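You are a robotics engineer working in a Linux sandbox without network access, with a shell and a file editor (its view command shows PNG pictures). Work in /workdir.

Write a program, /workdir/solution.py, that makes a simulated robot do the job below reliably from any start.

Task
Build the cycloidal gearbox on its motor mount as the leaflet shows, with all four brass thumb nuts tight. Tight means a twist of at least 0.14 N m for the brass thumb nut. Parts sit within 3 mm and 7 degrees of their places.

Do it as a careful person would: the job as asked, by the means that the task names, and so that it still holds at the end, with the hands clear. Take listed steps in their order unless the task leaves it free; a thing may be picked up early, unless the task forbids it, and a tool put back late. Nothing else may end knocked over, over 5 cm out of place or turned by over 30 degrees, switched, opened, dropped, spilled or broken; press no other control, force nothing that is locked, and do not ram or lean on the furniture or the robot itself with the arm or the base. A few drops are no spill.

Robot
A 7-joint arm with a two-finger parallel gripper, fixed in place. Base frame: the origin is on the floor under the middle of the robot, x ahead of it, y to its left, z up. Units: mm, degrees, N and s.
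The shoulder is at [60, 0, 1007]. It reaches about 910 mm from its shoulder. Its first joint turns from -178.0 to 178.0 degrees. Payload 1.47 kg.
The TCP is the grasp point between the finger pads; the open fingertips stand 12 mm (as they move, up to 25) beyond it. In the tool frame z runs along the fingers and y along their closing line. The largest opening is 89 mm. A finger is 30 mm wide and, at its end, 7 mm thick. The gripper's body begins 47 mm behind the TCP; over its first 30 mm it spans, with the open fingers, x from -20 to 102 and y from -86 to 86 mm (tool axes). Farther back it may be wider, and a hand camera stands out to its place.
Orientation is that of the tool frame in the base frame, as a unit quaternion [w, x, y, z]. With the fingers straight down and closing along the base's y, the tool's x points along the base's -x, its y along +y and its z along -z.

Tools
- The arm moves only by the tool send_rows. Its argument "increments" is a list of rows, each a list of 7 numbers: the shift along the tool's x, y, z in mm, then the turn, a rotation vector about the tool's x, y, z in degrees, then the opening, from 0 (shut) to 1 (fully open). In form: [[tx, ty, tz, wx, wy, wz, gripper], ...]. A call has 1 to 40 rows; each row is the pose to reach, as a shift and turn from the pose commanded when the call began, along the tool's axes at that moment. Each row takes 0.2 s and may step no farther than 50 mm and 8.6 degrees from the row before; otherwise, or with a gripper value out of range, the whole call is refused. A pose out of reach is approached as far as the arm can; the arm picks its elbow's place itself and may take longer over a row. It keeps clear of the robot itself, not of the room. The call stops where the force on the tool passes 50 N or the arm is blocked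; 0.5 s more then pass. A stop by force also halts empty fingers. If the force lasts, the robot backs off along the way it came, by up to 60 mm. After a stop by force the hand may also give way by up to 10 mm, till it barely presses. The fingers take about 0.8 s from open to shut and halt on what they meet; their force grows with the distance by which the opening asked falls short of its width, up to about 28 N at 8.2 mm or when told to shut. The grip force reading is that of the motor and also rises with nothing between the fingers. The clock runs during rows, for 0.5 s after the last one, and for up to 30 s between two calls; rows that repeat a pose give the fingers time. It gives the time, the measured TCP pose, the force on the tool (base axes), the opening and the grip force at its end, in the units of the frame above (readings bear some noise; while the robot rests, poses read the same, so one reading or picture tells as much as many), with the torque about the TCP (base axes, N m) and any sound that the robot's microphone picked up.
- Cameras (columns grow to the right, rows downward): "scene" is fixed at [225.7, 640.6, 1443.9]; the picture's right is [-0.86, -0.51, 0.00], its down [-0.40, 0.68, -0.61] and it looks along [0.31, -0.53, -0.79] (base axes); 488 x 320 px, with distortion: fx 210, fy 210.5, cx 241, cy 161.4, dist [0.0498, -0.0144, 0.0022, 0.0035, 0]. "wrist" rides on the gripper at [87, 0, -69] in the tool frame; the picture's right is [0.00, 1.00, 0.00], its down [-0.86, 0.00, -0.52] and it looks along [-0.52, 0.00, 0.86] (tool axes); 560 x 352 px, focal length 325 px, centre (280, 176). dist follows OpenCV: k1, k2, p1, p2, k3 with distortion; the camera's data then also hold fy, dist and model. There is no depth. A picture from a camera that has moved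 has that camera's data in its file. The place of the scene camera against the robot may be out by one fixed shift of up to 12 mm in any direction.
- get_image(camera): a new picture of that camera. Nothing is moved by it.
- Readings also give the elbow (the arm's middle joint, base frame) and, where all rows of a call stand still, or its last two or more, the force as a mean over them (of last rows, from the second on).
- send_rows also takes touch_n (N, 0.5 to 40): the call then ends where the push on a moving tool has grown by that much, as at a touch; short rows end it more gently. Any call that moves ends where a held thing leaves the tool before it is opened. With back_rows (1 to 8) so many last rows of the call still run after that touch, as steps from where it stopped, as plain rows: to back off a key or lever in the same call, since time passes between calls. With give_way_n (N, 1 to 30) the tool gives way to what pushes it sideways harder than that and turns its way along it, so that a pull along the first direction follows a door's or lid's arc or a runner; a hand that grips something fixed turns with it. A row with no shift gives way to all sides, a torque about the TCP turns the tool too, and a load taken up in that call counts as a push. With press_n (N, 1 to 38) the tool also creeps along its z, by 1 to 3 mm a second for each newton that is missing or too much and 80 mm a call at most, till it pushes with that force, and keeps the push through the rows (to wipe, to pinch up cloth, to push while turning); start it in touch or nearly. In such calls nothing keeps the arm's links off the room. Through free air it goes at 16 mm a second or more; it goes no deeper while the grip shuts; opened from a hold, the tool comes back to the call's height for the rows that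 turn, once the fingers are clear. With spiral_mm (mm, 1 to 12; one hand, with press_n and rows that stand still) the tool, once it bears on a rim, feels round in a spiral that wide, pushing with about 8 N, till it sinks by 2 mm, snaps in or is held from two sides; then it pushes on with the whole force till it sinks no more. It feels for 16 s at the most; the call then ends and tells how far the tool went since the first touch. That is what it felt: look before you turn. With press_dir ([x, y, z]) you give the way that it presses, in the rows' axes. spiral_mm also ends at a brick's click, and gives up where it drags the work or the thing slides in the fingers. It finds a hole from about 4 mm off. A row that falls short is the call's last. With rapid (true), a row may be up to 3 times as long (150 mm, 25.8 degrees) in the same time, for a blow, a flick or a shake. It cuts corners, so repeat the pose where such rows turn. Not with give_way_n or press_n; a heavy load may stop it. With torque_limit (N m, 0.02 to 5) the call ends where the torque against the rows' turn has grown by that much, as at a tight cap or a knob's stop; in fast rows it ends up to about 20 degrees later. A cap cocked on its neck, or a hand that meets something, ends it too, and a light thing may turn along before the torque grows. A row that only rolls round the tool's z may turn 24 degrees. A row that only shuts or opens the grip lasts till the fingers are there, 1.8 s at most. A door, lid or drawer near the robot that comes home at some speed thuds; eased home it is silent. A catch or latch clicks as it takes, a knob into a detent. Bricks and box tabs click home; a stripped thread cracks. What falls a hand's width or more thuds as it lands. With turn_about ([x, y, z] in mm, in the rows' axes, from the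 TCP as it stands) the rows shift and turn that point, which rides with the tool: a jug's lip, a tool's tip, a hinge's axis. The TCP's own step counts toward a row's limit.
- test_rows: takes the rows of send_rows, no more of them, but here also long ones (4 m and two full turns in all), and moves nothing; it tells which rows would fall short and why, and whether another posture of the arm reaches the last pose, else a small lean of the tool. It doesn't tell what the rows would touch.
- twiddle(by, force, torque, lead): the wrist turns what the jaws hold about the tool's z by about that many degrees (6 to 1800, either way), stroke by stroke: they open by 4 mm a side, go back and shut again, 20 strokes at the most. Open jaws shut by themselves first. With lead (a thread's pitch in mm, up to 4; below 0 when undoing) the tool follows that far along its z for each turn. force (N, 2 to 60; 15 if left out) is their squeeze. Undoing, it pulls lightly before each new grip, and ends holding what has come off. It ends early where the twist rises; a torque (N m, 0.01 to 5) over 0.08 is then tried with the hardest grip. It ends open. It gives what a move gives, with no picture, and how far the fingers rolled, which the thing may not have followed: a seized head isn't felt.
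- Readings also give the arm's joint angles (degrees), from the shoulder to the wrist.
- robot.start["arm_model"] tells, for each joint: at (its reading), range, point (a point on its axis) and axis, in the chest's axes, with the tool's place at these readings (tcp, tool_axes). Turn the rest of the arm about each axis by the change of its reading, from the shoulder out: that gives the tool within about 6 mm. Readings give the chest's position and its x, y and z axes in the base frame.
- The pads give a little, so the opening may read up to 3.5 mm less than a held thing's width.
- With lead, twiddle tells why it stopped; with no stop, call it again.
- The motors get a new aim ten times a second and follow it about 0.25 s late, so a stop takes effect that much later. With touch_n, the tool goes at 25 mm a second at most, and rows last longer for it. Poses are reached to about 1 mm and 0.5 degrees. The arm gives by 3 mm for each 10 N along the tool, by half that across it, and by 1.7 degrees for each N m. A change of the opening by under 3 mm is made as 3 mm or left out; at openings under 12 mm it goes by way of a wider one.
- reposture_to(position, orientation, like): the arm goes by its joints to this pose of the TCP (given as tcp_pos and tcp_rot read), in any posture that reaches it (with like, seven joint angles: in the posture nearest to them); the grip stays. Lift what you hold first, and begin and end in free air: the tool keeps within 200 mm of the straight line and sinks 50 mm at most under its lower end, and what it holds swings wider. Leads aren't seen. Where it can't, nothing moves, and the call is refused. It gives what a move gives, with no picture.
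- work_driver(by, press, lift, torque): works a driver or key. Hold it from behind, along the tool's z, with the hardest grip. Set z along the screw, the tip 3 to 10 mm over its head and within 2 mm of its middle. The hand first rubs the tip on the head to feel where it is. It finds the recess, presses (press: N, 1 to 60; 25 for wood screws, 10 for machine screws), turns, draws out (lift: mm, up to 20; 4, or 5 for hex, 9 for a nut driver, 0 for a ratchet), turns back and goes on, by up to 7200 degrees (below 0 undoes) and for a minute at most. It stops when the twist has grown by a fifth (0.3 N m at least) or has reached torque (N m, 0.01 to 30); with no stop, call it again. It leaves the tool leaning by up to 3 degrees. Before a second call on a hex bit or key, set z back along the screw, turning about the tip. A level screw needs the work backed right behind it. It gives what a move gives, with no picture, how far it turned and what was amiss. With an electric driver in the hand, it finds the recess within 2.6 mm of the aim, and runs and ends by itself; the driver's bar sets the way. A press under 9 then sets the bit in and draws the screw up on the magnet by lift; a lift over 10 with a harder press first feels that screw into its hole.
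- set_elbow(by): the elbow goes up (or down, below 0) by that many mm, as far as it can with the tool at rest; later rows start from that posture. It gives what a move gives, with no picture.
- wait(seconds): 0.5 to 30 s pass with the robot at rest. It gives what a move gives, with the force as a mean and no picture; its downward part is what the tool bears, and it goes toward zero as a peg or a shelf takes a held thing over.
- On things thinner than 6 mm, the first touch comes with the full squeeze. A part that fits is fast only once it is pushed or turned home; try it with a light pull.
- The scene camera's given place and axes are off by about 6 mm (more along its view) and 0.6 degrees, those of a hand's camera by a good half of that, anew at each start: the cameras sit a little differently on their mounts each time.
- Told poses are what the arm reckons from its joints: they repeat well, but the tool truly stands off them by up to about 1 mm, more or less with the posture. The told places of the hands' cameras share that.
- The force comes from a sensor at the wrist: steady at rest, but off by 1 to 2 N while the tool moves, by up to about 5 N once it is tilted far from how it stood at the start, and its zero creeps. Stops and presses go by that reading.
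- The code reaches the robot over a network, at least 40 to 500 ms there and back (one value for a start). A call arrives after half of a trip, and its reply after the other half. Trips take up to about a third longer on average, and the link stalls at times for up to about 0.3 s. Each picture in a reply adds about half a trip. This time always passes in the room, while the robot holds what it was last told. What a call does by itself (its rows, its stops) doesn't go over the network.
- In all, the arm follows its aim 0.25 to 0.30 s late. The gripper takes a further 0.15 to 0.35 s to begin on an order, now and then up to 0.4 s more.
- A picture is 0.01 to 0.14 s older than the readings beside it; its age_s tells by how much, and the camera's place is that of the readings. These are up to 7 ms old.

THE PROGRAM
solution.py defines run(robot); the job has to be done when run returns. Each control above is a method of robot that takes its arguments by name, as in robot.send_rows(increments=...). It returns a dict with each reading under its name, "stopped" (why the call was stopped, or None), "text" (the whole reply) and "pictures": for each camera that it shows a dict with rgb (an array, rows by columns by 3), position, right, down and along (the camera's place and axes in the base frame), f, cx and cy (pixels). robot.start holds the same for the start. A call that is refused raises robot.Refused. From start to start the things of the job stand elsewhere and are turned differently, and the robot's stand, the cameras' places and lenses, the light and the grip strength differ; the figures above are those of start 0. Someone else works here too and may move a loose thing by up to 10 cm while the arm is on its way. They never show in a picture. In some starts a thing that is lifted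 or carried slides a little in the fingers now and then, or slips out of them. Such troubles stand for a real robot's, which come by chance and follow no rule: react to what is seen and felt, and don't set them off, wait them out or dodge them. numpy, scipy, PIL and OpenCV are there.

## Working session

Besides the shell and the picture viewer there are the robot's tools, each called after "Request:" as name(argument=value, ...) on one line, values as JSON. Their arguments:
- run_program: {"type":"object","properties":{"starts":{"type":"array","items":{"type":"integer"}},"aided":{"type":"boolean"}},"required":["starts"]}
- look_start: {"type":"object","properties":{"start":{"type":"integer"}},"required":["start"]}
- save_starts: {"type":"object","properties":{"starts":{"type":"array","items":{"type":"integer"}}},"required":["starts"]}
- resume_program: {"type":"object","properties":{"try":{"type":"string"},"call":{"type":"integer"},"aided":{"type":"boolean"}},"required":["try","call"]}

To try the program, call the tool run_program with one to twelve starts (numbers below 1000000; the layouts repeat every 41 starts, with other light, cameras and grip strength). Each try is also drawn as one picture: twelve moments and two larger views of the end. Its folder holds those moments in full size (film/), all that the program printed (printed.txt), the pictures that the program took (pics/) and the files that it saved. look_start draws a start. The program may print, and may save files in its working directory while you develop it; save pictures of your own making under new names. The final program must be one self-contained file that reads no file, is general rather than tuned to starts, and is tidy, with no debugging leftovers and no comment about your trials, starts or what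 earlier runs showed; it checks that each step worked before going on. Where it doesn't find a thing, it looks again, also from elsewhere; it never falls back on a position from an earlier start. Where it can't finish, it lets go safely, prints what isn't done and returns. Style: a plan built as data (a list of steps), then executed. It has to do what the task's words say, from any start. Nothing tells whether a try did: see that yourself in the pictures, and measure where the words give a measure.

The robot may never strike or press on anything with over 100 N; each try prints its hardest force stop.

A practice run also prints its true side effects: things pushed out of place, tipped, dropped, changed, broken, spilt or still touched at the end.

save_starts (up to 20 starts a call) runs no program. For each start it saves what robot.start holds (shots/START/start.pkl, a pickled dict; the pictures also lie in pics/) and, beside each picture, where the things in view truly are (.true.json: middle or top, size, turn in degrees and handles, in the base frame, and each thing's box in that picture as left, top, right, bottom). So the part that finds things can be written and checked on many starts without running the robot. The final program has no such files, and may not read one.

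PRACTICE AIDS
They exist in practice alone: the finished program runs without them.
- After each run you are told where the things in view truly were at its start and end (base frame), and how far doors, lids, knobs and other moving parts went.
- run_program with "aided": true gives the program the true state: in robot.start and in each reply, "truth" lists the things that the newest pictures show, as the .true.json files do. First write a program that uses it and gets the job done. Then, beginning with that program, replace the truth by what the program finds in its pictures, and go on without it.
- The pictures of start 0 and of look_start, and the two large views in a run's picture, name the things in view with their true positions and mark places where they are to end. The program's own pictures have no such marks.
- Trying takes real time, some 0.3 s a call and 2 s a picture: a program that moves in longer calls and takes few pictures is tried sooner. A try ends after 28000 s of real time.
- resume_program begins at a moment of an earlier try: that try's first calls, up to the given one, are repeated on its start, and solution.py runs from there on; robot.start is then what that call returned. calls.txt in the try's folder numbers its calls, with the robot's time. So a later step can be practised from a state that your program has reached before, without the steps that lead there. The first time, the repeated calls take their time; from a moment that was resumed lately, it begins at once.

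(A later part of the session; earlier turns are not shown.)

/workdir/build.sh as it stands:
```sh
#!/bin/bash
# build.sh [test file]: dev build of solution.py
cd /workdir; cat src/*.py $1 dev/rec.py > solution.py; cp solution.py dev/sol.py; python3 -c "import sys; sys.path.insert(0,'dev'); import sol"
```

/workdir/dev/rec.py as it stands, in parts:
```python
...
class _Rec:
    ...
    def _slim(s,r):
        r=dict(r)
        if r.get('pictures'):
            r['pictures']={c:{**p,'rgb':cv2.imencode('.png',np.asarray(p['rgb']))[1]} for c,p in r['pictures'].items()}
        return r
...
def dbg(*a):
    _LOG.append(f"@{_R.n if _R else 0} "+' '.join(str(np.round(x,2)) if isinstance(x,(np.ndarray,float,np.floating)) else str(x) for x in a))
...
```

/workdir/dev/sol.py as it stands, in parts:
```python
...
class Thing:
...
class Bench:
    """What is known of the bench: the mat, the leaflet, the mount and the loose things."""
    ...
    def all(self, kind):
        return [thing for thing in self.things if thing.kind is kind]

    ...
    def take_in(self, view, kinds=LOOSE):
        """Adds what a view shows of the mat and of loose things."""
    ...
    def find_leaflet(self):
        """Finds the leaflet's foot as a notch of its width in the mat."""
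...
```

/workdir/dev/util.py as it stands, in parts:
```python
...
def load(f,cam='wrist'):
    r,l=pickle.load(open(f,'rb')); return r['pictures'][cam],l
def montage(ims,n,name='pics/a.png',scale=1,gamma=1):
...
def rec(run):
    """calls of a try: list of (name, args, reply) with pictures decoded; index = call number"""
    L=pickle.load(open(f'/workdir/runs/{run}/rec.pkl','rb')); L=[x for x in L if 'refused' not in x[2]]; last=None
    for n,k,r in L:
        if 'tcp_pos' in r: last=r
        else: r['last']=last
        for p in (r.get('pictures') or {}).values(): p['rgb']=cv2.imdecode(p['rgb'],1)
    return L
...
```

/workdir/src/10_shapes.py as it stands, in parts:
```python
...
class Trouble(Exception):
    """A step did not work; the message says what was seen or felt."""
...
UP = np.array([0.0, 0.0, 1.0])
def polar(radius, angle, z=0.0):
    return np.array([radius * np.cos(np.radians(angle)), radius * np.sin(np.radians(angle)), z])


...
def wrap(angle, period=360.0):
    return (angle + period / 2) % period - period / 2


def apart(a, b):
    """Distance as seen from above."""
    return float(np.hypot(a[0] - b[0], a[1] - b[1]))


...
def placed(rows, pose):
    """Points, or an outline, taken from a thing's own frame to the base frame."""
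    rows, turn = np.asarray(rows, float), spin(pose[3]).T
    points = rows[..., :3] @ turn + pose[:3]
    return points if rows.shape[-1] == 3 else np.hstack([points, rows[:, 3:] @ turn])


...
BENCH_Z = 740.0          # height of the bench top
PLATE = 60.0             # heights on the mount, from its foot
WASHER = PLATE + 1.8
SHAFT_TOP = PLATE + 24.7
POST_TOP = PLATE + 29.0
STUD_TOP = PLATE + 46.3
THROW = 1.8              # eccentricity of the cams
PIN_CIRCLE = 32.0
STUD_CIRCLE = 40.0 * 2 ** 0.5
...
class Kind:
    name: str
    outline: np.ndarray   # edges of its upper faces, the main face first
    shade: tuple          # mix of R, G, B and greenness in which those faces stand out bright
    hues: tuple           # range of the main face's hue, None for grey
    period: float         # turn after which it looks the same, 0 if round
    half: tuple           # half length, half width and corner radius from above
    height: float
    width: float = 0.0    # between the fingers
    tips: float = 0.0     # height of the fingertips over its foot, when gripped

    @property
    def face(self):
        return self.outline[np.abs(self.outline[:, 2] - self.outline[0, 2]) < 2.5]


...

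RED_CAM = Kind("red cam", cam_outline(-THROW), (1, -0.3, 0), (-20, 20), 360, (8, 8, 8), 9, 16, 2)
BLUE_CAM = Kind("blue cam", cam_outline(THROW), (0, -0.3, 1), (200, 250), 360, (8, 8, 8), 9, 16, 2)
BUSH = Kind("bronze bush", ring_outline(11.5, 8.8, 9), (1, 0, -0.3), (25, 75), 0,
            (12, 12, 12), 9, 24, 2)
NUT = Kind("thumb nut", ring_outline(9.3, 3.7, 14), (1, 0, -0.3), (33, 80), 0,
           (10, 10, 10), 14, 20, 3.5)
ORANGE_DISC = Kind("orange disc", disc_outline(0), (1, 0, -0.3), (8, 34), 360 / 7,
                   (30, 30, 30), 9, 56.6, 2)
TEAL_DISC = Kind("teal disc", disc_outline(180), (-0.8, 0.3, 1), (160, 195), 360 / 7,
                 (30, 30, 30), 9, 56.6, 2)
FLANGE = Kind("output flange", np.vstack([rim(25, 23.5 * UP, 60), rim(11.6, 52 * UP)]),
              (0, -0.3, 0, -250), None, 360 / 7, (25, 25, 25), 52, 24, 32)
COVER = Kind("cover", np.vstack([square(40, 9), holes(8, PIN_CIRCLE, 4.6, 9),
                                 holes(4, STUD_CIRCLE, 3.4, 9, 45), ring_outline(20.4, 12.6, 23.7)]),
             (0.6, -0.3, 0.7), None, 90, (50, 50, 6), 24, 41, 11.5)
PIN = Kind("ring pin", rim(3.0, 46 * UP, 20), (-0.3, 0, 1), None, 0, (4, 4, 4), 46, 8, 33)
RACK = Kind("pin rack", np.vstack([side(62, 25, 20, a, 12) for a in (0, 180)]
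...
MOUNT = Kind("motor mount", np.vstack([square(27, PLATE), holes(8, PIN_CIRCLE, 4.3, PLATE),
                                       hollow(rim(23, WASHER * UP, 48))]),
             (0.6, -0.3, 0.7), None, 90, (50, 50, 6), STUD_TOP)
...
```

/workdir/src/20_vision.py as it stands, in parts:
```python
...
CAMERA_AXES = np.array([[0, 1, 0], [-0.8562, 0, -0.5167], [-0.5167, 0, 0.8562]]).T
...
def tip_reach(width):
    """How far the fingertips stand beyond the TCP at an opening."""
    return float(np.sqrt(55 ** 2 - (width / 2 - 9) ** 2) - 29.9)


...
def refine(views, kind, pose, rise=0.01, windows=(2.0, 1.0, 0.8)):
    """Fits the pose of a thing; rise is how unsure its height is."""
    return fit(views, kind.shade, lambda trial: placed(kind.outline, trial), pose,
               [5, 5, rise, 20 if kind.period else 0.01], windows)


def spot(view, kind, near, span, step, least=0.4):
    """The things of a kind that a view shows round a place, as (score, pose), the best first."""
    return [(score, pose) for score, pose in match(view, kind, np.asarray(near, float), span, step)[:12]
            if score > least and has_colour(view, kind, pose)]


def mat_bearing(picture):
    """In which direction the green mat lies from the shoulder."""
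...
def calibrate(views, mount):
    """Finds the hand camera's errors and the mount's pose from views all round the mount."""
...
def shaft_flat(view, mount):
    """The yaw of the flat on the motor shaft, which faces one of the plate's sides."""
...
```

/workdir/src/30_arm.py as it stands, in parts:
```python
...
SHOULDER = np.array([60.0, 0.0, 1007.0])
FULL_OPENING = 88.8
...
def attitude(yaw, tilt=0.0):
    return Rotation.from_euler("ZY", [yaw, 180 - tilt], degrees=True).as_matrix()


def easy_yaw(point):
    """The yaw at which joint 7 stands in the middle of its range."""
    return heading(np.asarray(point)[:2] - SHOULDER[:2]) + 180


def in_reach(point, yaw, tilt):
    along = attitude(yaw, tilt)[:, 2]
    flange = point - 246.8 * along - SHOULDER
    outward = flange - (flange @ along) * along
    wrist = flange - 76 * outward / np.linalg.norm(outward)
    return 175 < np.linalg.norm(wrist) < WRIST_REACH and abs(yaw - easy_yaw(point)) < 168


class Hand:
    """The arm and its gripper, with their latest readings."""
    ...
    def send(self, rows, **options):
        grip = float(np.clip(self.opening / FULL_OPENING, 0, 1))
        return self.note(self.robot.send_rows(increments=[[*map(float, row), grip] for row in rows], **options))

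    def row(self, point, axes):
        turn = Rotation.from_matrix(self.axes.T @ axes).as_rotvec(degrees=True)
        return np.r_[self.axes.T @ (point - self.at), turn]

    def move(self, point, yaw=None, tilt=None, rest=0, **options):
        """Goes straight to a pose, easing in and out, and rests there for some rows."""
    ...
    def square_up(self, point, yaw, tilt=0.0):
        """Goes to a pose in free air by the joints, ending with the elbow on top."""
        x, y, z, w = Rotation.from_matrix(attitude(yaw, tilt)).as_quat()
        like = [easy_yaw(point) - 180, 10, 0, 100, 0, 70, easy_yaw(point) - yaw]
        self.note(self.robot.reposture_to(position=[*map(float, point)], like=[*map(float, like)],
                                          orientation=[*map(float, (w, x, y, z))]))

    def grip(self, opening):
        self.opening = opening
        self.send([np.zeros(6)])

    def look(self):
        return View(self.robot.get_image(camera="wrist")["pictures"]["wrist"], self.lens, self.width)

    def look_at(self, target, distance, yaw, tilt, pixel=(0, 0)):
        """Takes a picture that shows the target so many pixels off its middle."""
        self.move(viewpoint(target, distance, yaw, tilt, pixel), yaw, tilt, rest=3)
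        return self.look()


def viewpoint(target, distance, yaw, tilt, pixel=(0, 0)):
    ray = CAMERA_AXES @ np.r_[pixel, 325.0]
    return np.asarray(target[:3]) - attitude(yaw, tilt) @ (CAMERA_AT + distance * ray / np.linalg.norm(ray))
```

```bash
cd /workdir && cat src/30_arm.py src/40_bench.py dev/rec.py dev/util.py dev/t_survey.py
```

```text
# ---------------------------------------------------------------- moving
# The tool's attitude is a yaw, the heading in which its camera looks, and a tilt,
# which swings the fingers toward that heading. Yaws are not wrapped: they follow joint 7.

SHOULDER = np.array([60.0, 0.0, 1007.0])
FULL_OPENING = 88.8
WRIST_REACH = 632.0


def attitude(yaw, tilt=0.0):
    return Rotation.from_euler("ZY", [yaw, 180 - tilt], degrees=True).as_matrix()


def easy_yaw(point):
    """The yaw at which joint 7 stands in the middle of its range."""
    return heading(np.asarray(point)[:2] - SHOULDER[:2]) + 180


def in_reach(point, yaw, tilt):
    along = attitude(yaw, tilt)[:, 2]
    flange = point - 246.8 * along - SHOULDER
    outward = flange - (flange @ along) * along
    wrist = flange - 76 * outward / np.linalg.norm(outward)
    return 175 < np.linalg.norm(wrist) < WRIST_REACH and abs(yaw - easy_yaw(point)) < 168


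class Hand:
    """The arm and its gripper, with their latest readings."""

    def __init__(self, robot):
        self.robot = robot
        self.lens = np.zeros(8)
        self.note(robot.start)
        self.opening = self.width

    def note(self, reply):
        w, x, y, z = reply["tcp_rot"]
        self.at = np.array(reply["tcp_pos"], float)
        self.axes = Rotation.from_quat([x, y, z, w]).as_matrix()
        self.width, self.joints = reply["width"], reply["joint angles"]
        self.force = np.array(reply["contact_force"], float)
        by_joint = easy_yaw(self.at) - self.joints[6]
        self.yaw = by_joint + wrap(heading(self.axes[:, 1]) - 90 - by_joint)
        self.tilt = float(np.degrees(np.arcsin(-self.axes[2, 0])))
        return reply

    def send(self, rows, **options):
        grip = float(np.clip(self.opening / FULL_OPENING, 0, 1))
        return self.note(self.robot.send_rows(increments=[[*map(float, row), grip] for row in rows], **options))

    def row(self, point, axes):
        turn = Rotation.from_matrix(self.axes.T @ axes).as_rotvec(degrees=True)
        return np.r_[self.axes.T @ (point - self.at), turn]

    def move(self, point, yaw=None, tilt=None, rest=0, **options):
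        """Goes straight to a pose, easing in and out, and rests there for some rows."""
        goal = np.r_[point, self.yaw if yaw is None else yaw, self.tilt if tilt is None else tilt]
        while True:
            start = np.r_[self.at, self.yaw, self.tilt]
            way = goal - start
            length = max(np.linalg.norm(way[:3]) / 45, np.linalg.norm(way[3:]) / 8, 1e-6)
            if length <= 20:
                break
            halfway = start + way / 2
            self.move(halfway[:3], *halfway[3:])
        ease = [step for step in (0.07, 0.4) if 3 * step < length]
        margin = max(ease, default=0)
        marks = np.linspace(margin, length - margin, int(np.ceil(length - 2 * margin)) + 1)[1:]
        marks = [*ease[1:], *marks, *[length - step for step in ([0] + ease)[-2::-1]]]
        poses = [start + way * mark / length for mark in marks]
        rows = [self.row(pose[:3], attitude(*pose[3:])) for pose in poses]
        reply = self.send(rows + rows[-1:] * rest, **options)
        if "touch_n" in options and reply["stopped"]:
            return False
        if reply["stopped"] or np.linalg.norm(self.at - goal[:3]) > 5 or abs(self.yaw - goal[3]) > 3:
            raise Trouble(f"the arm did not get to {goal.round()}: {reply['stopped'] or 'out of reach'}")
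        return True

    def rise(self, z):
        if self.at[2] < z - 3:
            self.move([*self.at[:2], z])

    def square_up(self, point, yaw, tilt=0.0):
        """Goes to a pose in free air by the joints, ending with the elbow on top."""
        x, y, z, w = Rotation.from_matrix(attitude(yaw, tilt)).as_quat()
        like = [easy_yaw(point) - 180, 10, 0, 100, 0, 70, easy_yaw(point) - yaw]
        self.note(self.robot.reposture_to(position=[*map(float, point)], like=[*map(float, like)],
                                          orientation=[*map(float, (w, x, y, z))]))

    def grip(self, opening):
        self.opening = opening
        self.send([np.zeros(6)])

    def look(self):
        return View(self.robot.get_image(camera="wrist")["pictures"]["wrist"], self.lens, self.width)

    def look_at(self, target, distance, yaw, tilt, pixel=(0, 0)):
        """Takes a picture that shows the target so many pixels off its middle."""
        self.move(viewpoint(target, distance, yaw, tilt, pixel), yaw, tilt, rest=3)
        return self.look()


def viewpoint(target, distance, yaw, tilt, pixel=(0, 0)):
    ray = CAMERA_AXES @ np.r_[pixel, 325.0]
    return np.asarray(target[:3]) - attitude(yaw, tilt) @ (CAMERA_AT + distance * ray / np.linalg.norm(ray))


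# ---------------------------------------------------------------- the bench

LOOSE = {RACK: 1, COVER: 1, ORANGE_DISC: 1, TEAL_DISC: 1, FLANGE: 1, BUSH: 2, NUT: 4, RED_CAM: 1, BLUE_CAM: 1}
MAP_STEP = 4.0


@dataclass(eq=False)
class Thing:
    kind: Kind
    pose: np.ndarray
    score: float = 1.0


@lru_cache(maxsize=None)
def hand_points(opening):
    """Points on the hull of the fingers, the gripper and its camera, in the tool frame."""
    points = []
    for back in np.arange(0, 70, 6.0):
        thickness = min(42, 8 + max(0, back - 22))
        points += [[x, way * (opening / 2 + y), tip_reach(opening) - back]
                   for x in np.linspace(-1, 1, 5) * (15 if back < 45 else 20)
                   for y in (1, thickness / 2, thickness) for way in (-1, 1)]
    points += [[x, y, -47] for x in (-20, 0, 20) for y in np.linspace(-1, 1, 13) * (opening / 2 + 42)]
    points += [[x, y, -47] for x in np.linspace(32, 102, 8) for y in np.linspace(-35, 35, 7)]
    points += [[40 * np.cos(a), 55 * np.sin(a), z] for a in np.linspace(0, 2 * np.pi, 28) for z in (-77, -120, -240)]
    return np.array(points)


def distance_outside(points, pose, half):
    """How far points lie outside a rounded rectangle, as seen from above."""
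    over = np.abs((points - pose[:3]) @ spin(pose[3]))[..., :2] - (np.array(half[:2]) - half[2])
    return np.linalg.norm(np.maximum(over, 0), axis=-1) + np.minimum(over.max(-1), 0) - half[2]


class Bench:
    """What is known of the bench: the mat, the leaflet, the mount and the loose things."""

    def __init__(self, mount):
        self.mount = mount
        self.leaflet = None
        self.things, self.built = [], []
        self.grid = level_grid(mount, 600, MAP_STEP, BENCH_Z)
        self.mat = np.zeros(self.grid.shape[:2], bool)
        self.seen = np.zeros(self.grid.shape[:2], bool)

    def all(self, kind):
        return [thing for thing in self.things if thing.kind is kind]

    def left(self, kind):
        return LOOSE[kind] - sum(thing.kind is kind for thing in self.built)

    def take_in(self, view, kinds=LOOSE):
        """Adds what a view shows of the mat and of loose things."""
        green, shown = greenness(cv2.blur(view.sample(view.rgb, self.grid), (2, 2))), view.shows(self.grid)
        if (green[shown] > 0.12).any():
            self.mat |= shown & (green > np.median(green[shown & (green > 0.12)]) - 0.1)
        self.seen |= shown
        middle = view.place + view.axes[:, 2] * (BENCH_Z - view.place[2]) / view.axes[2, 2]
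        span = 0.85 * np.linalg.norm(middle - view.place)
        for kind in kinds:
            if self.left(kind):
                step = 1.0 if kind.half[0] < 15 else 1.5 if kind.half[0] < 40 else 2.0
                for score, pose in spot(view, kind, middle, span, step, 0.5):
                    self.add(Thing(kind, pose, score))

    def add(self, new):
        """Keeps the clearest sightings that do not overlap, as many as the kit has."""
        if not self.on_mat(new) or distance_outside(new.pose[:3], self.mount, MOUNT.half) < new.kind.half[1]:
            return
        kept = []
        for thing in sorted(self.things + [new], key=lambda thing: -thing.score):
            free = all(self.gap(thing, other) > -3 for other in kept)
            if free and sum(other.kind is thing.kind for other in kept) < self.left(thing.kind):
                kept.append(thing)
        self.things = kept

    @staticmethod
    def gap(one, other):
        small, large = sorted((one, other), key=lambda thing: thing.kind.half[0])
        return distance_outside(small.pose[:3], large.pose, large.kind.half) - small.kind.half[1]

    def on_mat(self, thing):
        outside = distance_outside(self.grid, thing.pose, thing.kind.half)
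        round_it = (outside > 3) & (outside < 20)
        return round_it.any() and self.mat[round_it].mean() > 0.35

    def find_leaflet(self):
        """Finds the leaflet's foot as a notch of its width in the mat."""
        evidence = np.where(self.mat, 1, np.where(self.seen, -1, 0)).astype(np.float32)
        offsets = level_grid((0, 0), LEAFLET_HALF + 50, MAP_STEP, 0)
        best = 0.55
        for yaw in np.arange(0, 360, 2.0):
            x, y, _ = np.moveaxis(offsets @ spin(yaw), -1, 0)
            out, behind = np.abs(x) - LEAFLET_HALF, (y > 0) & (y < 28)
            areas = [(1, (out < 0) & (y < 0) & (y > -16)), (-1, (out < 0) & behind),
                     (1, (out > 0) & (out < 24) & behind), (-1, (out < 0) & (out > -24) & behind)]
            kernel = sum(sign * area / area.sum() for sign, area in areas) / 4
            score = cv2.filter2D(evidence, -1, kernel.astype(np.float32), borderType=cv2.BORDER_CONSTANT)
            if score.max() > best:
                best, self.leaflet = score.max(), np.r_[self.grid.reshape(-1, 3)[score.argmax()], yaw]

    def blocks(self, without=None):
        """Everything in the way, as (pose, half sizes, height)."""
        blocks = [(self.mount, (65, 50, 0), 6), (self.mount, MOUNT.half, PLATE), (self.mount, SHAFT.half, SHAFT_TOP)]
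        for angle in (45, 135, 225, 315):
            post = np.r_[placed(polar(STUD_CIRCLE, angle), self.mount), 0]
            blocks += [(post, (6, 6, 6), POST_TOP), (post, (3, 3, 3), STUD_TOP)]
        for thing in self.things + self.built:
            if thing is not without:
                blocks.append((thing.pose, thing.kind.half, thing.kind.height))
            if thing.kind is RACK and getattr(without, "kind", None) is not PIN:
                blocks.append((thing.pose, (50, 21, 4), 51))
        return blocks

    def clearance(self, points, without=None):
        least = min(np.maximum(distance_outside(points, pose, half), points[:, 2] - pose[2] - height).min()
                    for pose, half, height in self.blocks(without))
        if self.leaflet is not None:
            x, y, z = ((points - self.leaflet[:3]) @ spin(self.leaflet[3])).T
            off_face = (z * LEAFLET_DEPTH - y * LEAFLET_HEIGHT) / np.hypot(LEAFLET_DEPTH, LEAFLET_HEIGHT)
            outside = np.maximum.reduce([off_face, np.abs(x) - LEAFLET_HALF, z - LEAFLET_HEIGHT])
            least = min(least, outside.min() - 8)
        return float(least)

    def room(self, point, yaw, tilt, opening, without=None):
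        """How much air the hand has round it at a pose."""
        return self.clearance(hand_points(round(opening)) @ attitude(yaw, tilt).T + point, without)

    def free_spot(self, without=None):
        """A roomy place on the mat within easy reach."""
        air = cv2.distanceTransform(binary_fill_holes(self.mat).astype(np.uint8), cv2.DIST_L2, 5) * MAP_STEP
        for pose, half, height in self.blocks(without):
            air = np.minimum(air, distance_outside(self.grid, pose, half) - (35 if height > 55 else 0))
        reach = np.linalg.norm(self.grid[..., :2] - SHOULDER[:2], axis=-1)
        merit = np.minimum(air, 75) - np.maximum(np.abs(reach - 490) - 110, 0) - np.abs(reach - 490) / 50
        return self.grid.reshape(-1, 3)[merit.argmax()]




# ---- dev wrapper
import pickle as _pk, time as _tm, traceback as _tb
class _Rec:
    def __init__(s, robot):
        s._r=robot; s.start=robot.start; s.Refused=robot.Refused; s.log=[('start',{},s._slim(robot.start))]; s.n=0
    def _slim(s,r):
        r=dict(r)
        if r.get('pictures'):
            r['pictures']={c:{**p,'rgb':cv2.imencode('.png',np.asarray(p['rgb']))[1]} for c,p in r['pictures'].items()}
        return r
    def __getattr__(s,name):
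        def call(**kw):
            try: r=getattr(s._r,name)(**kw)
            except s.Refused as e:
                s.log.append((name,kw,{'refused':str(e)})); dbg('REFUSED',name,e); raise
            s.n+=1; s.log.append((name,kw,s._slim(r)))
            if name!='get_image' and 'tcp_pos' in r:
                o={k:v for k,v in kw.items() if k not in('increments','position','orientation','like')}
                _LOG.append(f"   #{s.n} {name[:4]} t{r['time_s']} {r['tcp_pos']} F{r['contact_force']} Mz{r['moment'][2]} w{r['width']} j3={r['joint angles'][2]} j7={r['joint angles'][6]} {o or ''} {(r['stopped'] or '')[:200]}")
            return r
        return call
_LOG=[]; _R=None
def dbg(*a):
    _LOG.append(f"@{_R.n if _R else 0} "+' '.join(str(np.round(x,2)) if isinstance(x,(np.ndarray,float,np.floating)) else str(x) for x in a))
np.set_printoptions(suppress=True,linewidth=200)
_run=run
def run(robot):
    global _R
    _R=_Rec(robot); t=_tm.time(); c=_tm.process_time()
    try: _run(_R)
    except Exception: print(_tb.format_exc()[-900:]); dbg(_tb.format_exc())
    finally:
        _pk.dump(_R.log,open('rec.pkl','wb')); open('log.txt','w').write('\n'.join(_LOG)+'\n')
        print('real s',round(_tm.time()-t),'cpu',round(_tm.process_time()-c))
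import pickle, numpy as np, cv2, json, glob
from scipy.spatial.transform import Rotation as Rot
np.set_printoptions(suppress=True,precision=3,linewidth=180)
def ray(p,u,v):
    K=np.array([[p['f'],0,p['cx']],[0,p.get('fy',p['f']),p['cy']],[0,0,1]])
    x,y=cv2.undistortPoints(np.array([[[u,v]]],float),K,np.array(p.get('dist',np.zeros(5)))).ravel()
    return p['right']*x+p['down']*y+p['along']
def onz(p,u,v,z):
    r=ray(p,u,v); return p['position']+r*(z-p['position'][2])/r[2]
def load(f,cam='wrist'):
    r,l=pickle.load(open(f,'rb')); return r['pictures'][cam],l
def montage(ims,n,name='pics/a.png',scale=1,gamma=1):
    ims=[np.dstack([i]*3) if i.ndim==2 else i for i in ims]
    ims=[cv2.resize(i,None,fx=scale,fy=scale,interpolation=cv2.INTER_CUBIC if scale>1 else cv2.INTER_AREA) for i in ims]
    h=max(i.shape[0] for i in ims); w=max(i.shape[1] for i in ims)
    ims=[np.pad(i,((0,h-i.shape[0]),(0,w-i.shape[1]),(0,0))) for i in ims]
    while len(ims)%n: ims.append(ims[0]*0)
    m=np.vstack([np.hstack(ims[i:i+n]) for i in range(0,len(ims),n)])
    m=(255*(np.clip(m,0,255)/255.)**gamma).astype(np.uint8)
    cv2.imwrite('/workdir/'+name,m[:,:,::-1])
def rec(run):
    """calls of a try: list of (name, args, reply) with pictures decoded; index = call number"""
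    L=pickle.load(open(f'/workdir/runs/{run}/rec.pkl','rb')); L=[x for x in L if 'refused' not in x[2]]; last=None
    for n,k,r in L:
        if 'tcp_pos' in r: last=r
        else: r['last']=last
        for p in (r.get('pictures') or {}).values(): p['rgb']=cv2.imdecode(p['rgb'],1)
    return L
def truth(L):
    th={}
    for n,k,r in L:
        for x in r.get('truth') or []: th[(x['name'],*x['centre'])]=x
    return list(th.values())
def run(robot):
    h=Hand(robot)
    b=mat_bearing(robot.start['pictures']['scene'])
    aim=SHOULDER*[1,1,0]+polar(550,b,BENCH_Z)
    h.rise(1100)
    h.square_up(viewpoint(aim,460,easy_yaw(aim),-25),easy_yaw(aim),-25)
    v=h.look_at(aim,450,easy_yaw(aim),-25)
    hits=spot(v,MOUNT,aim,330,2.0,0.3); dbg(b,hits)
    m,sh=refine([v],MOUNT,hits[0][1],0.01,(4.,2.)); dbg(m,sh)
    c=m[:3]+PLATE*UP; e=easy_yaw(c); vs=[]
    for roll,tilt,d,px in [(0,-28,190,(0,0)),(0,0,260,(150,-60)),(0,0,260,(-150,-60)),(-120,0,200,(0,0)),(-60,0,180,(0,-60)),(120,0,200,(0,0)),(60,0,230,(0,70)),(0,0,200,(0,0))]:
        vs.append(h.look_at(c,d,e+roll,tilt,px))
    h.lens,m=calibrate(vs,m); print(np.round(h.lens,2),np.round(m,2),round(hits[0][0],2),[round(x[0],2) for x in hits[1:]])
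    m[3]=e+90+wrap(m[3]-e-90,90)
    h.rise(1000)
    for u,w in [(-200,-110),(-200,70),(0,150),(230,70),(230,-110)]:
        aim=placed([u,w,0],m); r=apart(aim,SHOULDER)
        h.look_at(aim,420,easy_yaw(aim),float(np.interp(r,[350,550,800],[-15,-28,-45])))
```

```bash
cd /workdir && ls; ls runs; ls shots | head -50; cat shots/26/pics/*scene*.true.json | head -c 3500
```

```text
build.sh
dev
pics
runs
shots
solution.py
src
start0
002_start0
004_start26
005_start26
006_start26
007_start26
008_start0
008_start10
008_start12
008_start13
008_start16
008_start2
008_start22
008_start30
008_start33
008_start39
008_start5
008_start7
0
1
10
11
12
13
14
15
16
17
18
19
2
20
21
22
23
24
25
26
27
28
29
3
30
31
32
33
34
35
36
37
38
39
4
5
6
7
8
9
{"time_s": 0.0, "things": [{"name": "red cam", "centre": [600.0, 383.0, 744.0], "size": [16.0, 16.0, 9.0], "yaw": -173.0, "tilt": 0, "foot_top_z": [740.0, 749.0], "box": [274, 127, 279, 132]}, {"name": "bronze bush", "centre": [445.0, 172.0, 744.0], "size": [24.0, 24.0, 9.0], "yaw": -139.0, "tilt": 0, "foot_top_z": [740.0, 749.0], "box": [343, 168, 353, 176]}, {"name": "orange lobed disc", "centre": [546.0, 235.0, 744.0], "size": [57.0, 58.0, 9.0], "yaw": -102.0, "tilt": 0, "foot_top_z": [740.0, 749.0], "box": [314, 135, 333, 152]}, {"name": "blue cam", "centre": [420.0, 343.0, 744.0], "size": [16.0, 16.0, 9.0], "yaw": 71.0, "tilt": 0, "foot_top_z": [740.0, 749.0], "box": [291, 178, 296, 184]}, {"name": "bronze bush", "centre": [458.0, 86.0, 744.0], "size": [24.0, 24.0, 9.0], "yaw": -180.0, "tilt": 0, "foot_top_z": [740.0, 749.0], "box": [371, 164, 380, 172]}, {"name": "teal lobed disc", "centre": [371.0, 144.0, 744.0], "size": [57.0, 58.0, 9.0], "yaw": -7.0, "tilt": 0, "foot_top_z": [740.0, 749.0], "box": [352, 186, 374, 206]}, {"name":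 "dark output flange", "centre": [369.0, 571.0, 766.0], "size": [50.0, 50.0, 52.0], "yaw": -53.0, "tilt": 0, "foot_top_z": [740.0, 792.0], "box": [211, 189, 227, 205]}, {"name": "square gearbox cover", "centre": [225.0, 334.0, 752.0], "size": [100.0, 100.0, 24.0], "yaw": 47.0, "tilt": 0, "foot_top_z": [740.0, 764.0], "box": [280, 223, 330, 277]}, {"name": "brass thumb nut", "centre": [183.0, 494.0, 747.0], "size": [20.0, 20.0, 14.0], "yaw": 168.0, "tilt": 0, "foot_top_z": [740.0, 754.0], "box": [244, 262, 251, 271]}, {"name": "brass thumb nut", "centre": [388.0, 504.0, 747.0], "size": [20.0, 20.0, 14.0], "yaw": -98.0, "tilt": 0, "foot_top_z": [740.0, 754.0], "box": [239, 188, 245, 195]}, {"name": "brass thumb nut", "centre": [255.0, 479.0, 747.0], "size": [20.0, 20.0, 14.0], "yaw": 67.0, "tilt": 0, "foot_top_z": [740.0, 754.0], "box": [248, 234, 255, 242]}, {"name": "brass thumb nut", "centre": [477.0, 347.0, 747.0], "size": [20.0, 20.0, 14.0], "yaw": -25.0, "tilt": 0, "foot_top_z": [740.0, 754.0], "box": [287, 160, 294, 166]}, {"name": "gearbox leaflet", "centre": [628.0, 553.0, 873.0], "size": [420.0, 193.0, 265.0], "yaw": -42.0, "tilt": 0, "foot_top_z": [740.0, 1005.0], "box": [133, 6, 287, 186]}, {"name": "black relay", "centre": [693.0, 134.0, 757.0], "size": [27.0, 27.0, 35.0], "yaw": 47.0, "tilt": 0, "foot_top_z": [740.0, 775.0]}]}
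```

Request:
look_start(start=26)

```text
time_s: 0.0
tcp_pos: [452.2, 278.5, 1090.0]
tcp_rot: [0.0, -0.001, 1.0, 0.0]
contact_force: [0.0, 0.0, 0.0]
moment: [0.0, 0.0, 0.0]
width: 88.8
finger_force: 0.0
joint angles: [33.2, 0.7, 2.2, 96.0, -0.1, 83.4, -144.7]
elbow: [106.1, 32.1, 1299.0]
chest position: [-0.0, 0.1, 1007.2]
chest axes: [[1.0, 0.0, 0.0], [0.0, 1.0, 0.0], [0.0, 0.0, 1.0]]
pictures: runs/009_start26/pics/000_scene.png, runs/009_start26/pics/000_wrist.png
```

View /workdir/runs/009_start26/pics/000_scene.png

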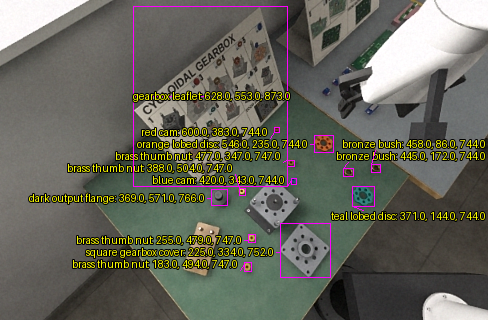

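View /workdir/runs/009_start26/pics/000_wrist.png

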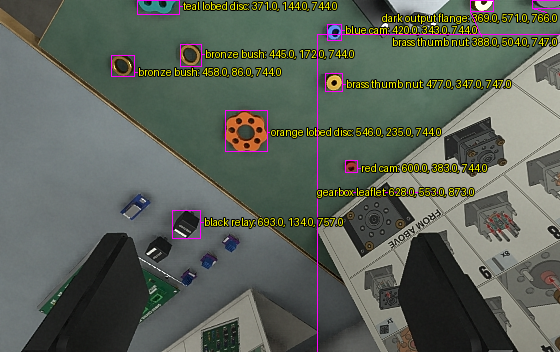

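```bash
cd /workdir && python3 - <<'E'
import re
p='src/10_shapes.py'; s=open(p).read()
s=s.replace("""    tips: float = 0.0     # height of the fingertips over its foot, when gripped
""","""    tips: float = 2.5     # height of the fingertips over its foot, when gripped
    ledge: float = 0.0    # height of what the open fingertips touch beside it
""")
s=s.replace("(8, 8, 8), 9, 16, 2)","(8, 8, 8), 9, 16)").replace("9, 24, 2)","9, 24)").replace("9, 56.6, 2)","9, 56.6)")
s=s.replace("52, 24, 32)","52, 24, 38, 23.5)").replace("24, 41, 11.5)","24, 41, 12, 9)").replace("46, 8, 33)","46, 8, 32, 15)")
open(p,'w').write(s)
E
cat > src/50_job.py <<'E'
# ---------------------------------------------------------------- the plan

@dataclass(eq=False)
class Step:
    kind: Kind
    seat: np.ndarray      # where its foot ends, in the mount's frame
    entry: float          # height at which its foot first meets what guides it


def layer(cam, disc, throw, z):
    seat = np.array([throw, 0.0, z])
    return [Step(cam, seat, SHAFT_TOP), Step(BUSH, seat, z + 9), Step(disc, seat, z + 9)]


PLAN = [
    *layer(RED_CAM, ORANGE_DISC, THROW, WASHER),
    *layer(BLUE_CAM, TEAL_DISC, -THROW, WASHER + 9),
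    *[Step(PIN, polar(PIN_CIRCLE, 45 * k, PLATE - 8), WASHER + 18) for k in range(8)],
    Step(FLANGE, (WASHER + 0.5) * UP, WASHER + 18),
    Step(COVER, POST_TOP * UP, WASHER + 52.5),
    *[Step(NUT, polar(STUD_CIRCLE, angle, POST_TOP + 9), STUD_TOP) for angle in (45, 225, 135, 315)],
]


# ---------------------------------------------------------------- grasps

TRAVEL_Z = 945.0
APPROACH = 60.0          # the last of the way down is felt for


@dataclass
class Grasp:
    yaw: float
    tilt: float
    offset: np.ndarray    # the thing's foot in the tool frame
    twist: float          # the thing's yaw less the tool's

    def point(self, pose, yaw=None):
        """Where the TCP stands when the thing is at a pose."""
        return pose[:3] - attitude(self.yaw if yaw is None else yaw, self.tilt) @ self.offset


def grasp_of(thing, yaw, tilt):
    """A leaning hand takes a low thing with the lower corners of its fingers."""
    kind, lean = thing.kind, abs(np.sin(np.radians(tilt)))
    aside = np.sign(tilt) * max(0.0, 15 - (kind.tips - kind.ledge - 1) / max(lean, 1e-6))
    offset = np.array([aside, 0, tip_reach(kind.width)]) - kind.tips * attitude(yaw, tilt)[2]
    return Grasp(yaw, tilt, offset, thing.pose[3] - yaw)


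def drawn_in(point, yaw, tilt):
    """The point, or else the nearest one toward the shoulder that is in reach."""
    inward = polar(5, easy_yaw(point))
    return next((point + k * inward for k in range(60) if in_reach(point + k * inward, yaw, tilt)), point)


class Job:
    def __init__(self, robot):
        self.robot, self.hand = robot, Hand(robot)
        self.bench = None

    def find_mount(self):
        hand = self.hand
        aim = SHOULDER * [1, 1, 0] + polar(550, mat_bearing(self.robot.start["pictures"]["scene"]), BENCH_Z)
        hand.rise(1100)
        hand.square_up(viewpoint(aim, 460, easy_yaw(aim), -25), easy_yaw(aim), -25)
        view = hand.look_at(aim, 450, easy_yaw(aim), -25)
        hits = spot(view, MOUNT, aim, 330, 2.0, 0.3)
        mount, _ = refine([view], MOUNT, hits[0][1], 0.01, (4.0, 2.0))
        centre = mount[:3] + PLATE * UP
        views = [hand.look_at(centre, distance, easy_yaw(centre) + roll, tilt, pixel)
                 for roll, tilt, distance, pixel in [
                     (0, -28, 190, (0, 0)), (0, 0, 260, (150, -60)), (0, 0, 260, (-150, -60)), (-120, 0, 200, (0, 0)),
                     (-60, 0, 180, (0, -60)), (120, 0, 200, (0, 0)), (60, 0, 230, (0, 70)), (0, 0, 200, (0, 0))]]
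        hand.lens, mount = calibrate(views, mount)
        mount[3] = shaft_flat(views[0], mount)
        dbg("lens", hand.lens, "mount", mount)
        self.bench = Bench(mount)
        hand.opening = 24
        hand.move(mount[:3] + (WASHER + 70) * UP, rest=2)
        felt = self.feel_down(mount[2] + WASHER) - WASHER
        dbg("felt mount z", felt)
        hand.lens[:3] -= (felt - mount[2]) * CAMERA_AXES[2]
        mount[2] = felt
        hand.rise(TRAVEL_Z)

    def feel_down(self, z):
        """Lowers the fingertips onto a face at about that height and gives its height as felt."""
        hand = self.hand

        def tips():
            return hand.at[2] + tip_reach(hand.width) * hand.axes[2, 2] - 15 * abs(hand.axes[2, 0])

        if hand.move(hand.at + (z + 4 - tips()) * UP, touch_n=4):
            hand.creep(-8, 2)
        return tips()

    def survey(self):
        hand, bench = self.hand, self.bench
        hand.opening = FULL_OPENING
        facing = easy_yaw(bench.mount) + 90
        frame = np.r_[bench.mount[:3], facing + wrap(bench.mount[3] - facing, 90)]
        hand.rise(1000)
        for offset in [(-200, -110), (-200, 70), (0, 150), (230, 70), (230, -110), (0, -150)]:
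            aim = placed([*offset, 0], frame)
            tilt = float(np.interp(apart(aim, SHOULDER), [350, 550, 800], [-15, -28, -45]))
            bench.take_in(hand.look_at(aim, 420, easy_yaw(aim), tilt))
        bench.find_leaflet()
        for thing in bench.things:
            dbg(thing.kind.name, thing.pose, thing.score)

    def travel(self, point, yaw, tilt, rest=3):
        """Goes through free air to a pose high over a point."""
        hand = self.hand
        if hand.at[2] < TRAVEL_Z - 5:
            hand.move(drawn_in(np.r_[hand.at[:2], TRAVEL_Z], hand.yaw, hand.tilt))
        hand.move(drawn_in(np.r_[point[:2], TRAVEL_Z], yaw, tilt), yaw, tilt, rest=rest)

    def goal(self, step):
        return np.r_[placed(step.seat, self.bench.mount), self.bench.mount[3]]

    def seating_yaw(self, step, grasp):
        """The best tool yaw to seat a thing that is held so, and its merit."""
        kind, goal = step.kind, self.goal(step)
        middle, period = easy_yaw(goal), kind.period or 45
        first = goal[3] - (grasp.twist if kind.period else 0)
        choices = [(-np.inf, middle)]
        for yaw in np.arange(middle - 150 + (first - middle + 150) % period, middle + 150, period):
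            point = grasp.point(goal, yaw)
            if in_reach(point + APPROACH * UP, yaw, grasp.tilt):
                room = self.bench.room(point, yaw, grasp.tilt, kind.width + 6)
                if room > 1:
                    choices.append((min(room, 4) - ((yaw - middle) / 90) ** 2, yaw))
        return max(choices)[::-1]

    def plan_grasp(self, thing, step):
        kind, middle = thing.kind, easy_yaw(thing.pose)
        period = 180 / 7 if kind in (ORANGE_DISC, TEAL_DISC) else 10
        first = middle - 160 + (thing.pose[3] + 90 - middle + 160) % period
        choices = []
        for yaw in np.arange(first, middle + 160, period):
            grasp = grasp_of(thing, yaw, 0)
            point = grasp.point(thing.pose)
            if in_reach(point + APPROACH * UP, yaw, 0):
                room = self.bench.room(point, yaw, 0, kind.width + 12, thing)
                choices.append((min(room, 12) - ((yaw - middle) / 90) ** 2 + self.seating_yaw(step, grasp)[1], grasp))
        merit, grasp = max(choices, key=lambda choice: choice[0])
        dbg("grasp", merit, grasp.yaw - middle)
        return grasp

    def held_pose(self, grasp):
        return np.r_[self.hand.at + self.hand.axes @ grasp.offset, self.hand.yaw + grasp.twist]

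    def pick(self, thing, step):
        hand, kind = self.hand, thing.kind
        grasp = self.plan_grasp(thing, step)
        hand.opening = kind.width + 12
        self.travel(grasp.point(thing.pose), grasp.yaw, grasp.tilt)
        view = hand.look()
        hits = spot(view, kind, thing.pose[:3], 12, 0.6)
        thing.pose, share = refine([view], kind, hits[0][1])
        dbg("A", hits[0][0], thing.pose, share)
        grasp = self.plan_grasp(thing, step)
        hand.move(grasp.point(thing.pose) + APPROACH * UP, grasp.yaw, grasp.tilt, rest=2)
        thing.pose[2] = self.feel_down(thing.pose[2] + kind.ledge) - kind.ledge
        view = hand.look()
        thing.pose, share = refine([view], kind, thing.pose)
        dbg("C", thing.pose, share)
        grasp = grasp_of(thing, grasp.yaw, grasp.tilt)
        hand.move(grasp.point(thing.pose), grasp.yaw, grasp.tilt, rest=2)
        hand.grip(0)
        view = hand.look()
        pose, share = refine([view], kind, thing.pose)
        grasp.offset, grasp.twist = hand.axes.T @ (pose[:3] - hand.at), pose[3] - hand.yaw
        dbg("D", pose, share, grasp.offset, hand.width)
        hand.move(hand.at + APPROACH * UP)
        return grasp

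    def seat(self, thing, grasp, step):
        hand, kind, bench = self.hand, thing.kind, self.bench
        yaw, _ = self.seating_yaw(step, grasp)
        goal = self.goal(step)
        self.travel(grasp.point(goal, yaw), yaw, grasp.tilt, 0)
        over = max(step.entry, SHAFT_TOP) - step.seat[2]
        hand.move(grasp.point(goal, yaw) + (over + 10) * UP, yaw, grasp.tilt, rest=4)
        view = hand.look()
        expected = self.held_pose(grasp)
        pose, share = refine([view], kind, expected)
        mount, share2 = refine([view], MOUNT, bench.mount, 0.3, (1.2, 0.8))
        dbg("E", pose - expected, share, "mount", mount - bench.mount, share2)
        goal = np.r_[placed(step.seat, mount), mount[3]]
        hand.move(grasp.point(goal, yaw) + (step.entry - step.seat[2] + 3) * UP, yaw, grasp.tilt, rest=3)
        dbg("aim error", self.held_pose(grasp) - goal)
        hand.creep(goal[2] - 3 - self.held_pose(grasp)[2], 5)
        dbg("down", self.held_pose(grasp) - goal, hand.force)
        hand.look()
        if self.held_pose(grasp)[2] - goal[2] > 1.5:
            raise Trouble("stuck")
        hand.grip(kind.width + 6)
        hand.move(hand.at + APPROACH * UP, rest=3)
        view = hand.look()
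        thing.pose, share = refine([view], kind, goal)
        dbg("F", thing.pose - goal, share)
        bench.things.remove(thing)
        bench.built.append(thing)

    def do(self, step):
        thing = self.bench.all(step.kind)[0]
        self.seat(thing, self.pick(thing, step), step)

    def prepare(self):
        self.find_mount()
        self.survey()


def run(robot):
    job = Job(robot)
    job.prepare()
    for step in PLAN[:6]:
        job.do(step)
E
python3 - <<'E'
p='/workdir/src/30_arm.py'; s=open(p).read()
s=s.replace('''    def rise(self, z):''','''    def creep(self, height, touch):
        """Goes slowly up or down; tells whether it got there without a touch."""
        count = int(np.clip(abs(height) / 2.4, 1, 40))
        rows = [self.row(self.at + height * (k + 1) / count * UP, self.axes) for k in range(count)]
        return not self.send(rows, touch_n=touch)["stopped"]

    def rise(self, z):''')
open(p,'w').write(s)
p='/workdir/dev/rec.py'; s=open(p).read()
s=s.replace('''_run=run
''','''_run=run
_KINDS={k.name:k for k in list(globals().values()) if isinstance(k,Kind)}
_RESUME=globals().get('RESUME'); _DONE=[0]
def _dump(job,done):
    b=job.bench; t=lambda L:[(x.kind.name,x.pose,x.score) for x in L]
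    _pk.dump(dict(done=done,lens=job.hand.lens,opening=job.hand.opening,bench={**b.__dict__,'things':t(b.things),'built':t(b.built)}),open(f'state_{_R.n}.pkl','wb'))
    dbg('=== state',_R.n,'done',done)
_prep,_do=Job.prepare,Job.do
def _prepare(job):
    if not _RESUME: _prep(job); _dump(job,0); return
    st=_pk.load(open(f'/workdir/runs/{_RESUME[0]}/state_{_RESUME[1]}.pkl','rb')); _R.n=_RESUME[1]
    job.bench=Bench(st['bench']['mount']); job.bench.__dict__.update(st['bench']); job.hand.lens=st['lens']; job.hand.opening=st['opening']; _DONE[0]=st['done']
    for n in('things','built'): setattr(job.bench,n,[Thing(_KINDS[a],b,c) for a,b,c in st['bench'][n]])
def _dostep(job,step):
    i=PLAN.index(step)
    if i<_DONE[0] or i>=globals().get('UNTIL',99): return
    dbg('--- step',i,step.kind.name); _do(job,step); _dump(job,i+1)
Job.prepare,Job.do=_prepare,_dostep
''').replace("s.n+=1; s.log.append((name,kw,s._slim(r)))","s.n+=1; s.log.append((name,kw,{**s._slim(r),'n':s.n}))")
open(p,'w').write(s)
p='/workdir/dev/util.py'; s=open(p).read()
s+='''
def pics(run):
    """{call number: (wrist picture, last readings)}"""
    return {r['n']:(r['pictures']['wrist'],r['last']) for n,k,r in rec(run) if n=='get_image' and 'wrist' in r['pictures']}
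'''
open(p,'w').write(s)
E
./build.sh
```

```text
(no output)
```

Request:
run_program(starts=[26], aided=true)

```text
start 26: the program ran to its end; ended at 120 s after 55 calls; force stops 0; side effects: gb cam0 is still touched; picture: runs/010_start26/film.png
truly, at the start (base frame, mm): red cam middle [600.0, 383.0, 744.0], turned -173.0 degrees; bronze bush middle [445.0, 172.0, 744.0], turned -139.0 degrees; orange lobed disc middle [546.0, 235.0, 744.0], turned -102.0 degrees; blue cam middle [420.0, 343.0, 744.0], turned 71.0 degrees; bronze bush middle [458.0, 86.0, 744.0], turned -180.0 degrees; teal lobed disc middle [371.0, 144.0, 744.0], turned -7.0 degrees; dark output flange middle [369.0, 571.0, 766.0], turned -53.0 degrees; square gearbox cover middle [225.0, 334.0, 752.0], turned 47.0 degrees; brass thumb nut middle [183.0, 494.0, 747.0], turned 168.0 degrees; brass thumb nut middle [388.0, 504.0, 747.0], turned -98.0 degrees; brass thumb nut middle [255.0, 479.0, 747.0], turned 67.0 degrees; brass thumb nut middle [477.0, 347.0, 747.0], turned -25.0 degrees; gearbox leaflet middle [628.0, 553.0, 873.0], turned -42.0 degrees; black relay middle [693.0, 134.0, 757.0], turned 47.0 degrees
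truly, at the end (base frame, mm): red cam middle [346.0, 417.0, 831.0], turned -51.0 degrees; orange lobed disc middle [546.0, 235.0, 744.0], turned -102.0 degrees; blue cam middle [420.0, 343.0, 744.0], turned 71.0 degrees; dark output flange middle [369.0, 571.0, 766.0], turned -53.0 degrees; square gearbox cover middle [225.0, 334.0, 752.0], turned 47.0 degrees; brass thumb nut middle [183.0, 494.0, 747.0], turned 168.0 degrees; brass thumb nut middle [388.0, 504.0, 747.0], turned -98.0 degrees; brass thumb nut middle [255.0, 479.0, 747.0], turned 67.0 degrees; brass thumb nut middle [477.0, 347.0, 747.0], turned -25.0 degrees; wooden pin block middle [232.0, 616.0, 750.0], turned -16.0 degrees; gearbox leaflet middle [628.0, 553.0, 873.0], turned -42.0 degrees
Traceback (most recent call last):
  File "solution.py", line 903, in run
    try: _run(_R)
         ~~~~^^^^
  File "solution.py", line 854, in run
    job.do(step)
    ~~~~~~^^^^^^
  File "solution.py", line 898, in _dostep
    dbg('--- step',i,step.kind.name); _do(job,step); _dump(job,i+1)
                                      ~~~^^^^^^^^^^
  File "solution.py", line 843, in do
    self.seat(thing, self.pick(thing, step), step)
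    ~~~~~~~~~^^^^^^^^^^^^^^^^^^^^^^^^^^^^^^^^^^^^^
  File "solution.py", line 832, in seat
    raise Trouble("stuck")
<run_path>.Trouble: stuck

real s 77 cpu 24
```

```bash
cd /workdir && grep -v "^   #[0-9] \|^   #1[0-9] " runs/010_start26/log.txt | cut -c1-230 | head -70; cat > dev/show.py <<'E'
import sys; sys.path.insert(0,'/workdir/dev')
from util import *
run=sys.argv[1]; P=pics(run); ns=[int(x) for x in sys.argv[2].split(',')]
crop=[int(x) for x in sys.argv[3].split(',')] if len(sys.argv)>3 else [0,0,560,352]
sc=float(sys.argv[4]) if len(sys.argv)>4 else 1
ns=[min(P,key=lambda k:abs(k-n)) for n in ns]; print(ns)
montage([P[n][0]['rgb'][crop[1]:crop[3],crop[0]:crop[2]] for n in ns],int(sys.argv[5]) if len(sys.argv)>5 else 2,scale=sc,gamma=0.8)
E
python3 dev/show.py 010_start26 45,48,52,55
```

```text
   #20 send t40.1 [351.8, 430.3, 902.3] F[-0.5, -0.1, 0.3] Mz0.0 w88.8 j3=3.0 j7=0.4  
@21 lens [ 2.76  2.92  1.81  0.37 -0.12  0.06  0.78  0.08] mount [344.33 415.74 739.67 315.01]
   #22 send t42.9 [343.7, 415.5, 871.6] F[0.0, -0.4, 0.2] Mz0.0 w24.4 j3=3.1 j7=0.6  
   #23 send t45.4 [343.7, 415.5, 830.1] F[0.0, -0.2, 0.2] Mz0.0 w24.4 j3=3.2 j7=1.0 {'touch_n': 4} 
   #24 send t46.8 [343.9, 415.8, 826.9] F[-0.2, -0.5, 0.8] Mz0.02 w24.4 j3=3.3 j7=1.0 {'touch_n': 2} stopped in row 3: the force on the tool changed by as much as was asked; the commanded pose now lies on the row's line, as far al
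@24 felt mount z 740.05
   #25 send t48.5 [344.4, 415.5, 944.7] F[-0.5, -0.3, -0.1] Mz0.0 w24.4 j3=4.4 j7=0.0  
   #26 send t50.5 [344.0, 414.9, 1000.6] F[-0.5, -0.2, -0.1] Mz0.0 w88.8 j3=4.8 j7=0.2  
   #27 send t53.5 [125.8, 483.1, 1058.2] F[-0.1, -0.2, 0.3] Mz-0.04 w88.8 j3=17.7 j7=-4.7  
   #29 send t59.9 [235.7, 555.5, 1053.7] F[-0.3, -0.4, 0.2] Mz-0.07 w88.8 j3=15.6 j7=-1.7  
   #31 send t66.8 [414.7, 473.3, 1052.4] F[-0.2, -0.2, 0.3] Mz-0.07 w88.8 j3=7.2 j7=0.3  
   #33 send t73.7 [527.7, 285.0, 1055.9] F[-0.2, -0.7, 0.2] Mz-0.02 w88.8 j3=-2.7 j7=0.2  
   #35 send t80.0 [455.3, 188.1, 1057.1] F[0.0, -0.3, 0.2] Mz-0.02 w88.8 j3=-8.3 j7=3.6  
   #37 send t86.8 [262.0, 351.5, 1054.6] F[0.2, -0.4, 0.2] Mz-0.02 w88.8 j3=5.4 j7=-2.4  
@38 thumb nut [255.19 479.27 740.     0.  ] 0.93
@38 thumb nut [387.57 504.67 740.     0.  ] 0.92
@38 thumb nut [476.69 347.98 740.     0.  ] 0.92
@38 thumb nut [182.24 494.34 740.     0.  ] 0.92
@38 orange disc [545.94 235.06 740.     0.  ] 0.91
@38 pin rack [232.24 616.34 740.   164.55] 0.91
@38 cover [225.19 334.27 740.    46.85] 0.89
@38 bronze bush [458.44  89.06 740.     0.  ] 0.87
@38 blue cam [419.69 342.98 740.    60.  ] 0.87
@38 teal disc [372.19 143.98 740.    20.37] 0.87
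@38 bronze bush [445.69 172.98 740.     0.  ] 0.85
@38 red cam [599.44 384.06 740.   180.  ] 0.85
@38 output flange [368.57 572.17 740.     0.  ] 0.76
@38 === state 38 done 0
@38 --- step 0 red cam
@38 grasp 15.18 -55.45
   #39 send t95.3 [599.6, 383.1, 944.0] F[0.1, -0.4, 0.1] Mz0.0 w27.9 j3=-1.9 j7=54.8  
@40 A 0.89 [599.76 384.2  740.   187.53] 1.0
@40 grasp 15.28 -57.91
   #41 send t97.9 [599.8, 384.4, 827.4] F[0.0, -0.3, -0.2] Mz0.0 w27.9 j3=-4.3 j7=55.8  
   #42 send t101.1 [600.0, 384.1, 769.4] F[0.1, -0.5, 0.1] Mz0.01 w27.9 j3=-4.2 j7=55.9 {'touch_n': 4} 
   #43 send t102.6 [600.4, 384.1, 765.1] F[-0.2, -0.4, 0.6] Mz0.01 w27.9 j3=-4.1 j7=55.9 {'touch_n': 2} stopped in row 3: the force on the tool changed by as much as was asked; the commanded pose now lies on the row's line, as far
@44 C [599.05 383.86 740.18 189.84] 0.95
   #45 send t104.2 [598.8, 384.0, 767.1] F[-0.1, -0.2, 0.0] Mz-0.01 w27.9 j3=-4.0 j7=56.1  
   #46 send t105.7 [598.7, 384.0, 767.8] F[-0.2, -0.3, 0.1] Mz-0.01 w16.0 j3=-4.0 j7=56.1  
@47 D [598.52 385.   740.18 193.23] 0.79 [-0.48 -0.75 27.62] 16.0
   #48 send t107.6 [598.5, 383.8, 827.5] F[0.1, -0.4, -0.2] Mz0.0 w16.0 j3=-4.2 j7=56.3  
   #49 send t109.4 [598.5, 384.5, 944.8] F[0.0, -0.3, 0.2] Mz0.0 w16.0 j3=-4.5 j7=57.1  
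   #50 send t113.7 [346.8, 414.1, 946.0] F[0.1, -0.1, 0.0] Mz0.0 w16.0 j3=18.8 j7=-41.9  
   #51 send t116.2 [346.2, 414.8, 861.9] F[0.0, 0.0, -0.2] Mz0.0 w16.0 j3=18.4 j7=-39.1  
@52 E [ 0.58  1.64  0.   -7.33] 0.69 mount [-0.05  0.3   0.08  0.03] 0.89
   #53 send t118.1 [345.8, 415.7, 855.3] F[0.0, -0.4, -0.2] Mz0.0 w16.0 j3=18.2 j7=-38.3  
@53 aim error [-0.39  0.31 25.75 -0.35]
   #54 send t119.4 [346.1, 415.8, 853.4] F[-0.2, -0.1, 0.5] Mz0.0 w16.0 j3=18.2 j7=-38.3 {'touch_n': 5} stopped in row 3: the force on the tool changed by as much as was asked; the commanded pose now lies on the row's line, as far
@54 down [-0.09  0.41 23.85 -0.35] [-0.2 -0.1  0.5]
@55 Traceback (most recent call last):
  File "solution.py", line 903, in run
    try: _run(_R)
         ~~~~^^^^
  File "solution.py", line 854, in run
    job.do(step)
    ~~~~~~^^^^^^
  File "solution.py", line 898, in _dostep
    dbg('--- step',i,step.kind.name); _do(job,step); _dump(job,i+1)
                                      ~~~^^^^^^^^^^
  File "solution.py", line 843, in do
    self.seat(thing, self.pick(thing, step), step)
    ~~~~~~~~~^^^^^^^^^^^^^^^^^^^^^^^^^^^^^^^^^^^^^
  File "solution.py", line 832, in seat
    raise Trouble("stuck")
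<run_path>.Trouble: stuck

[44, 47, 52, 55]
```

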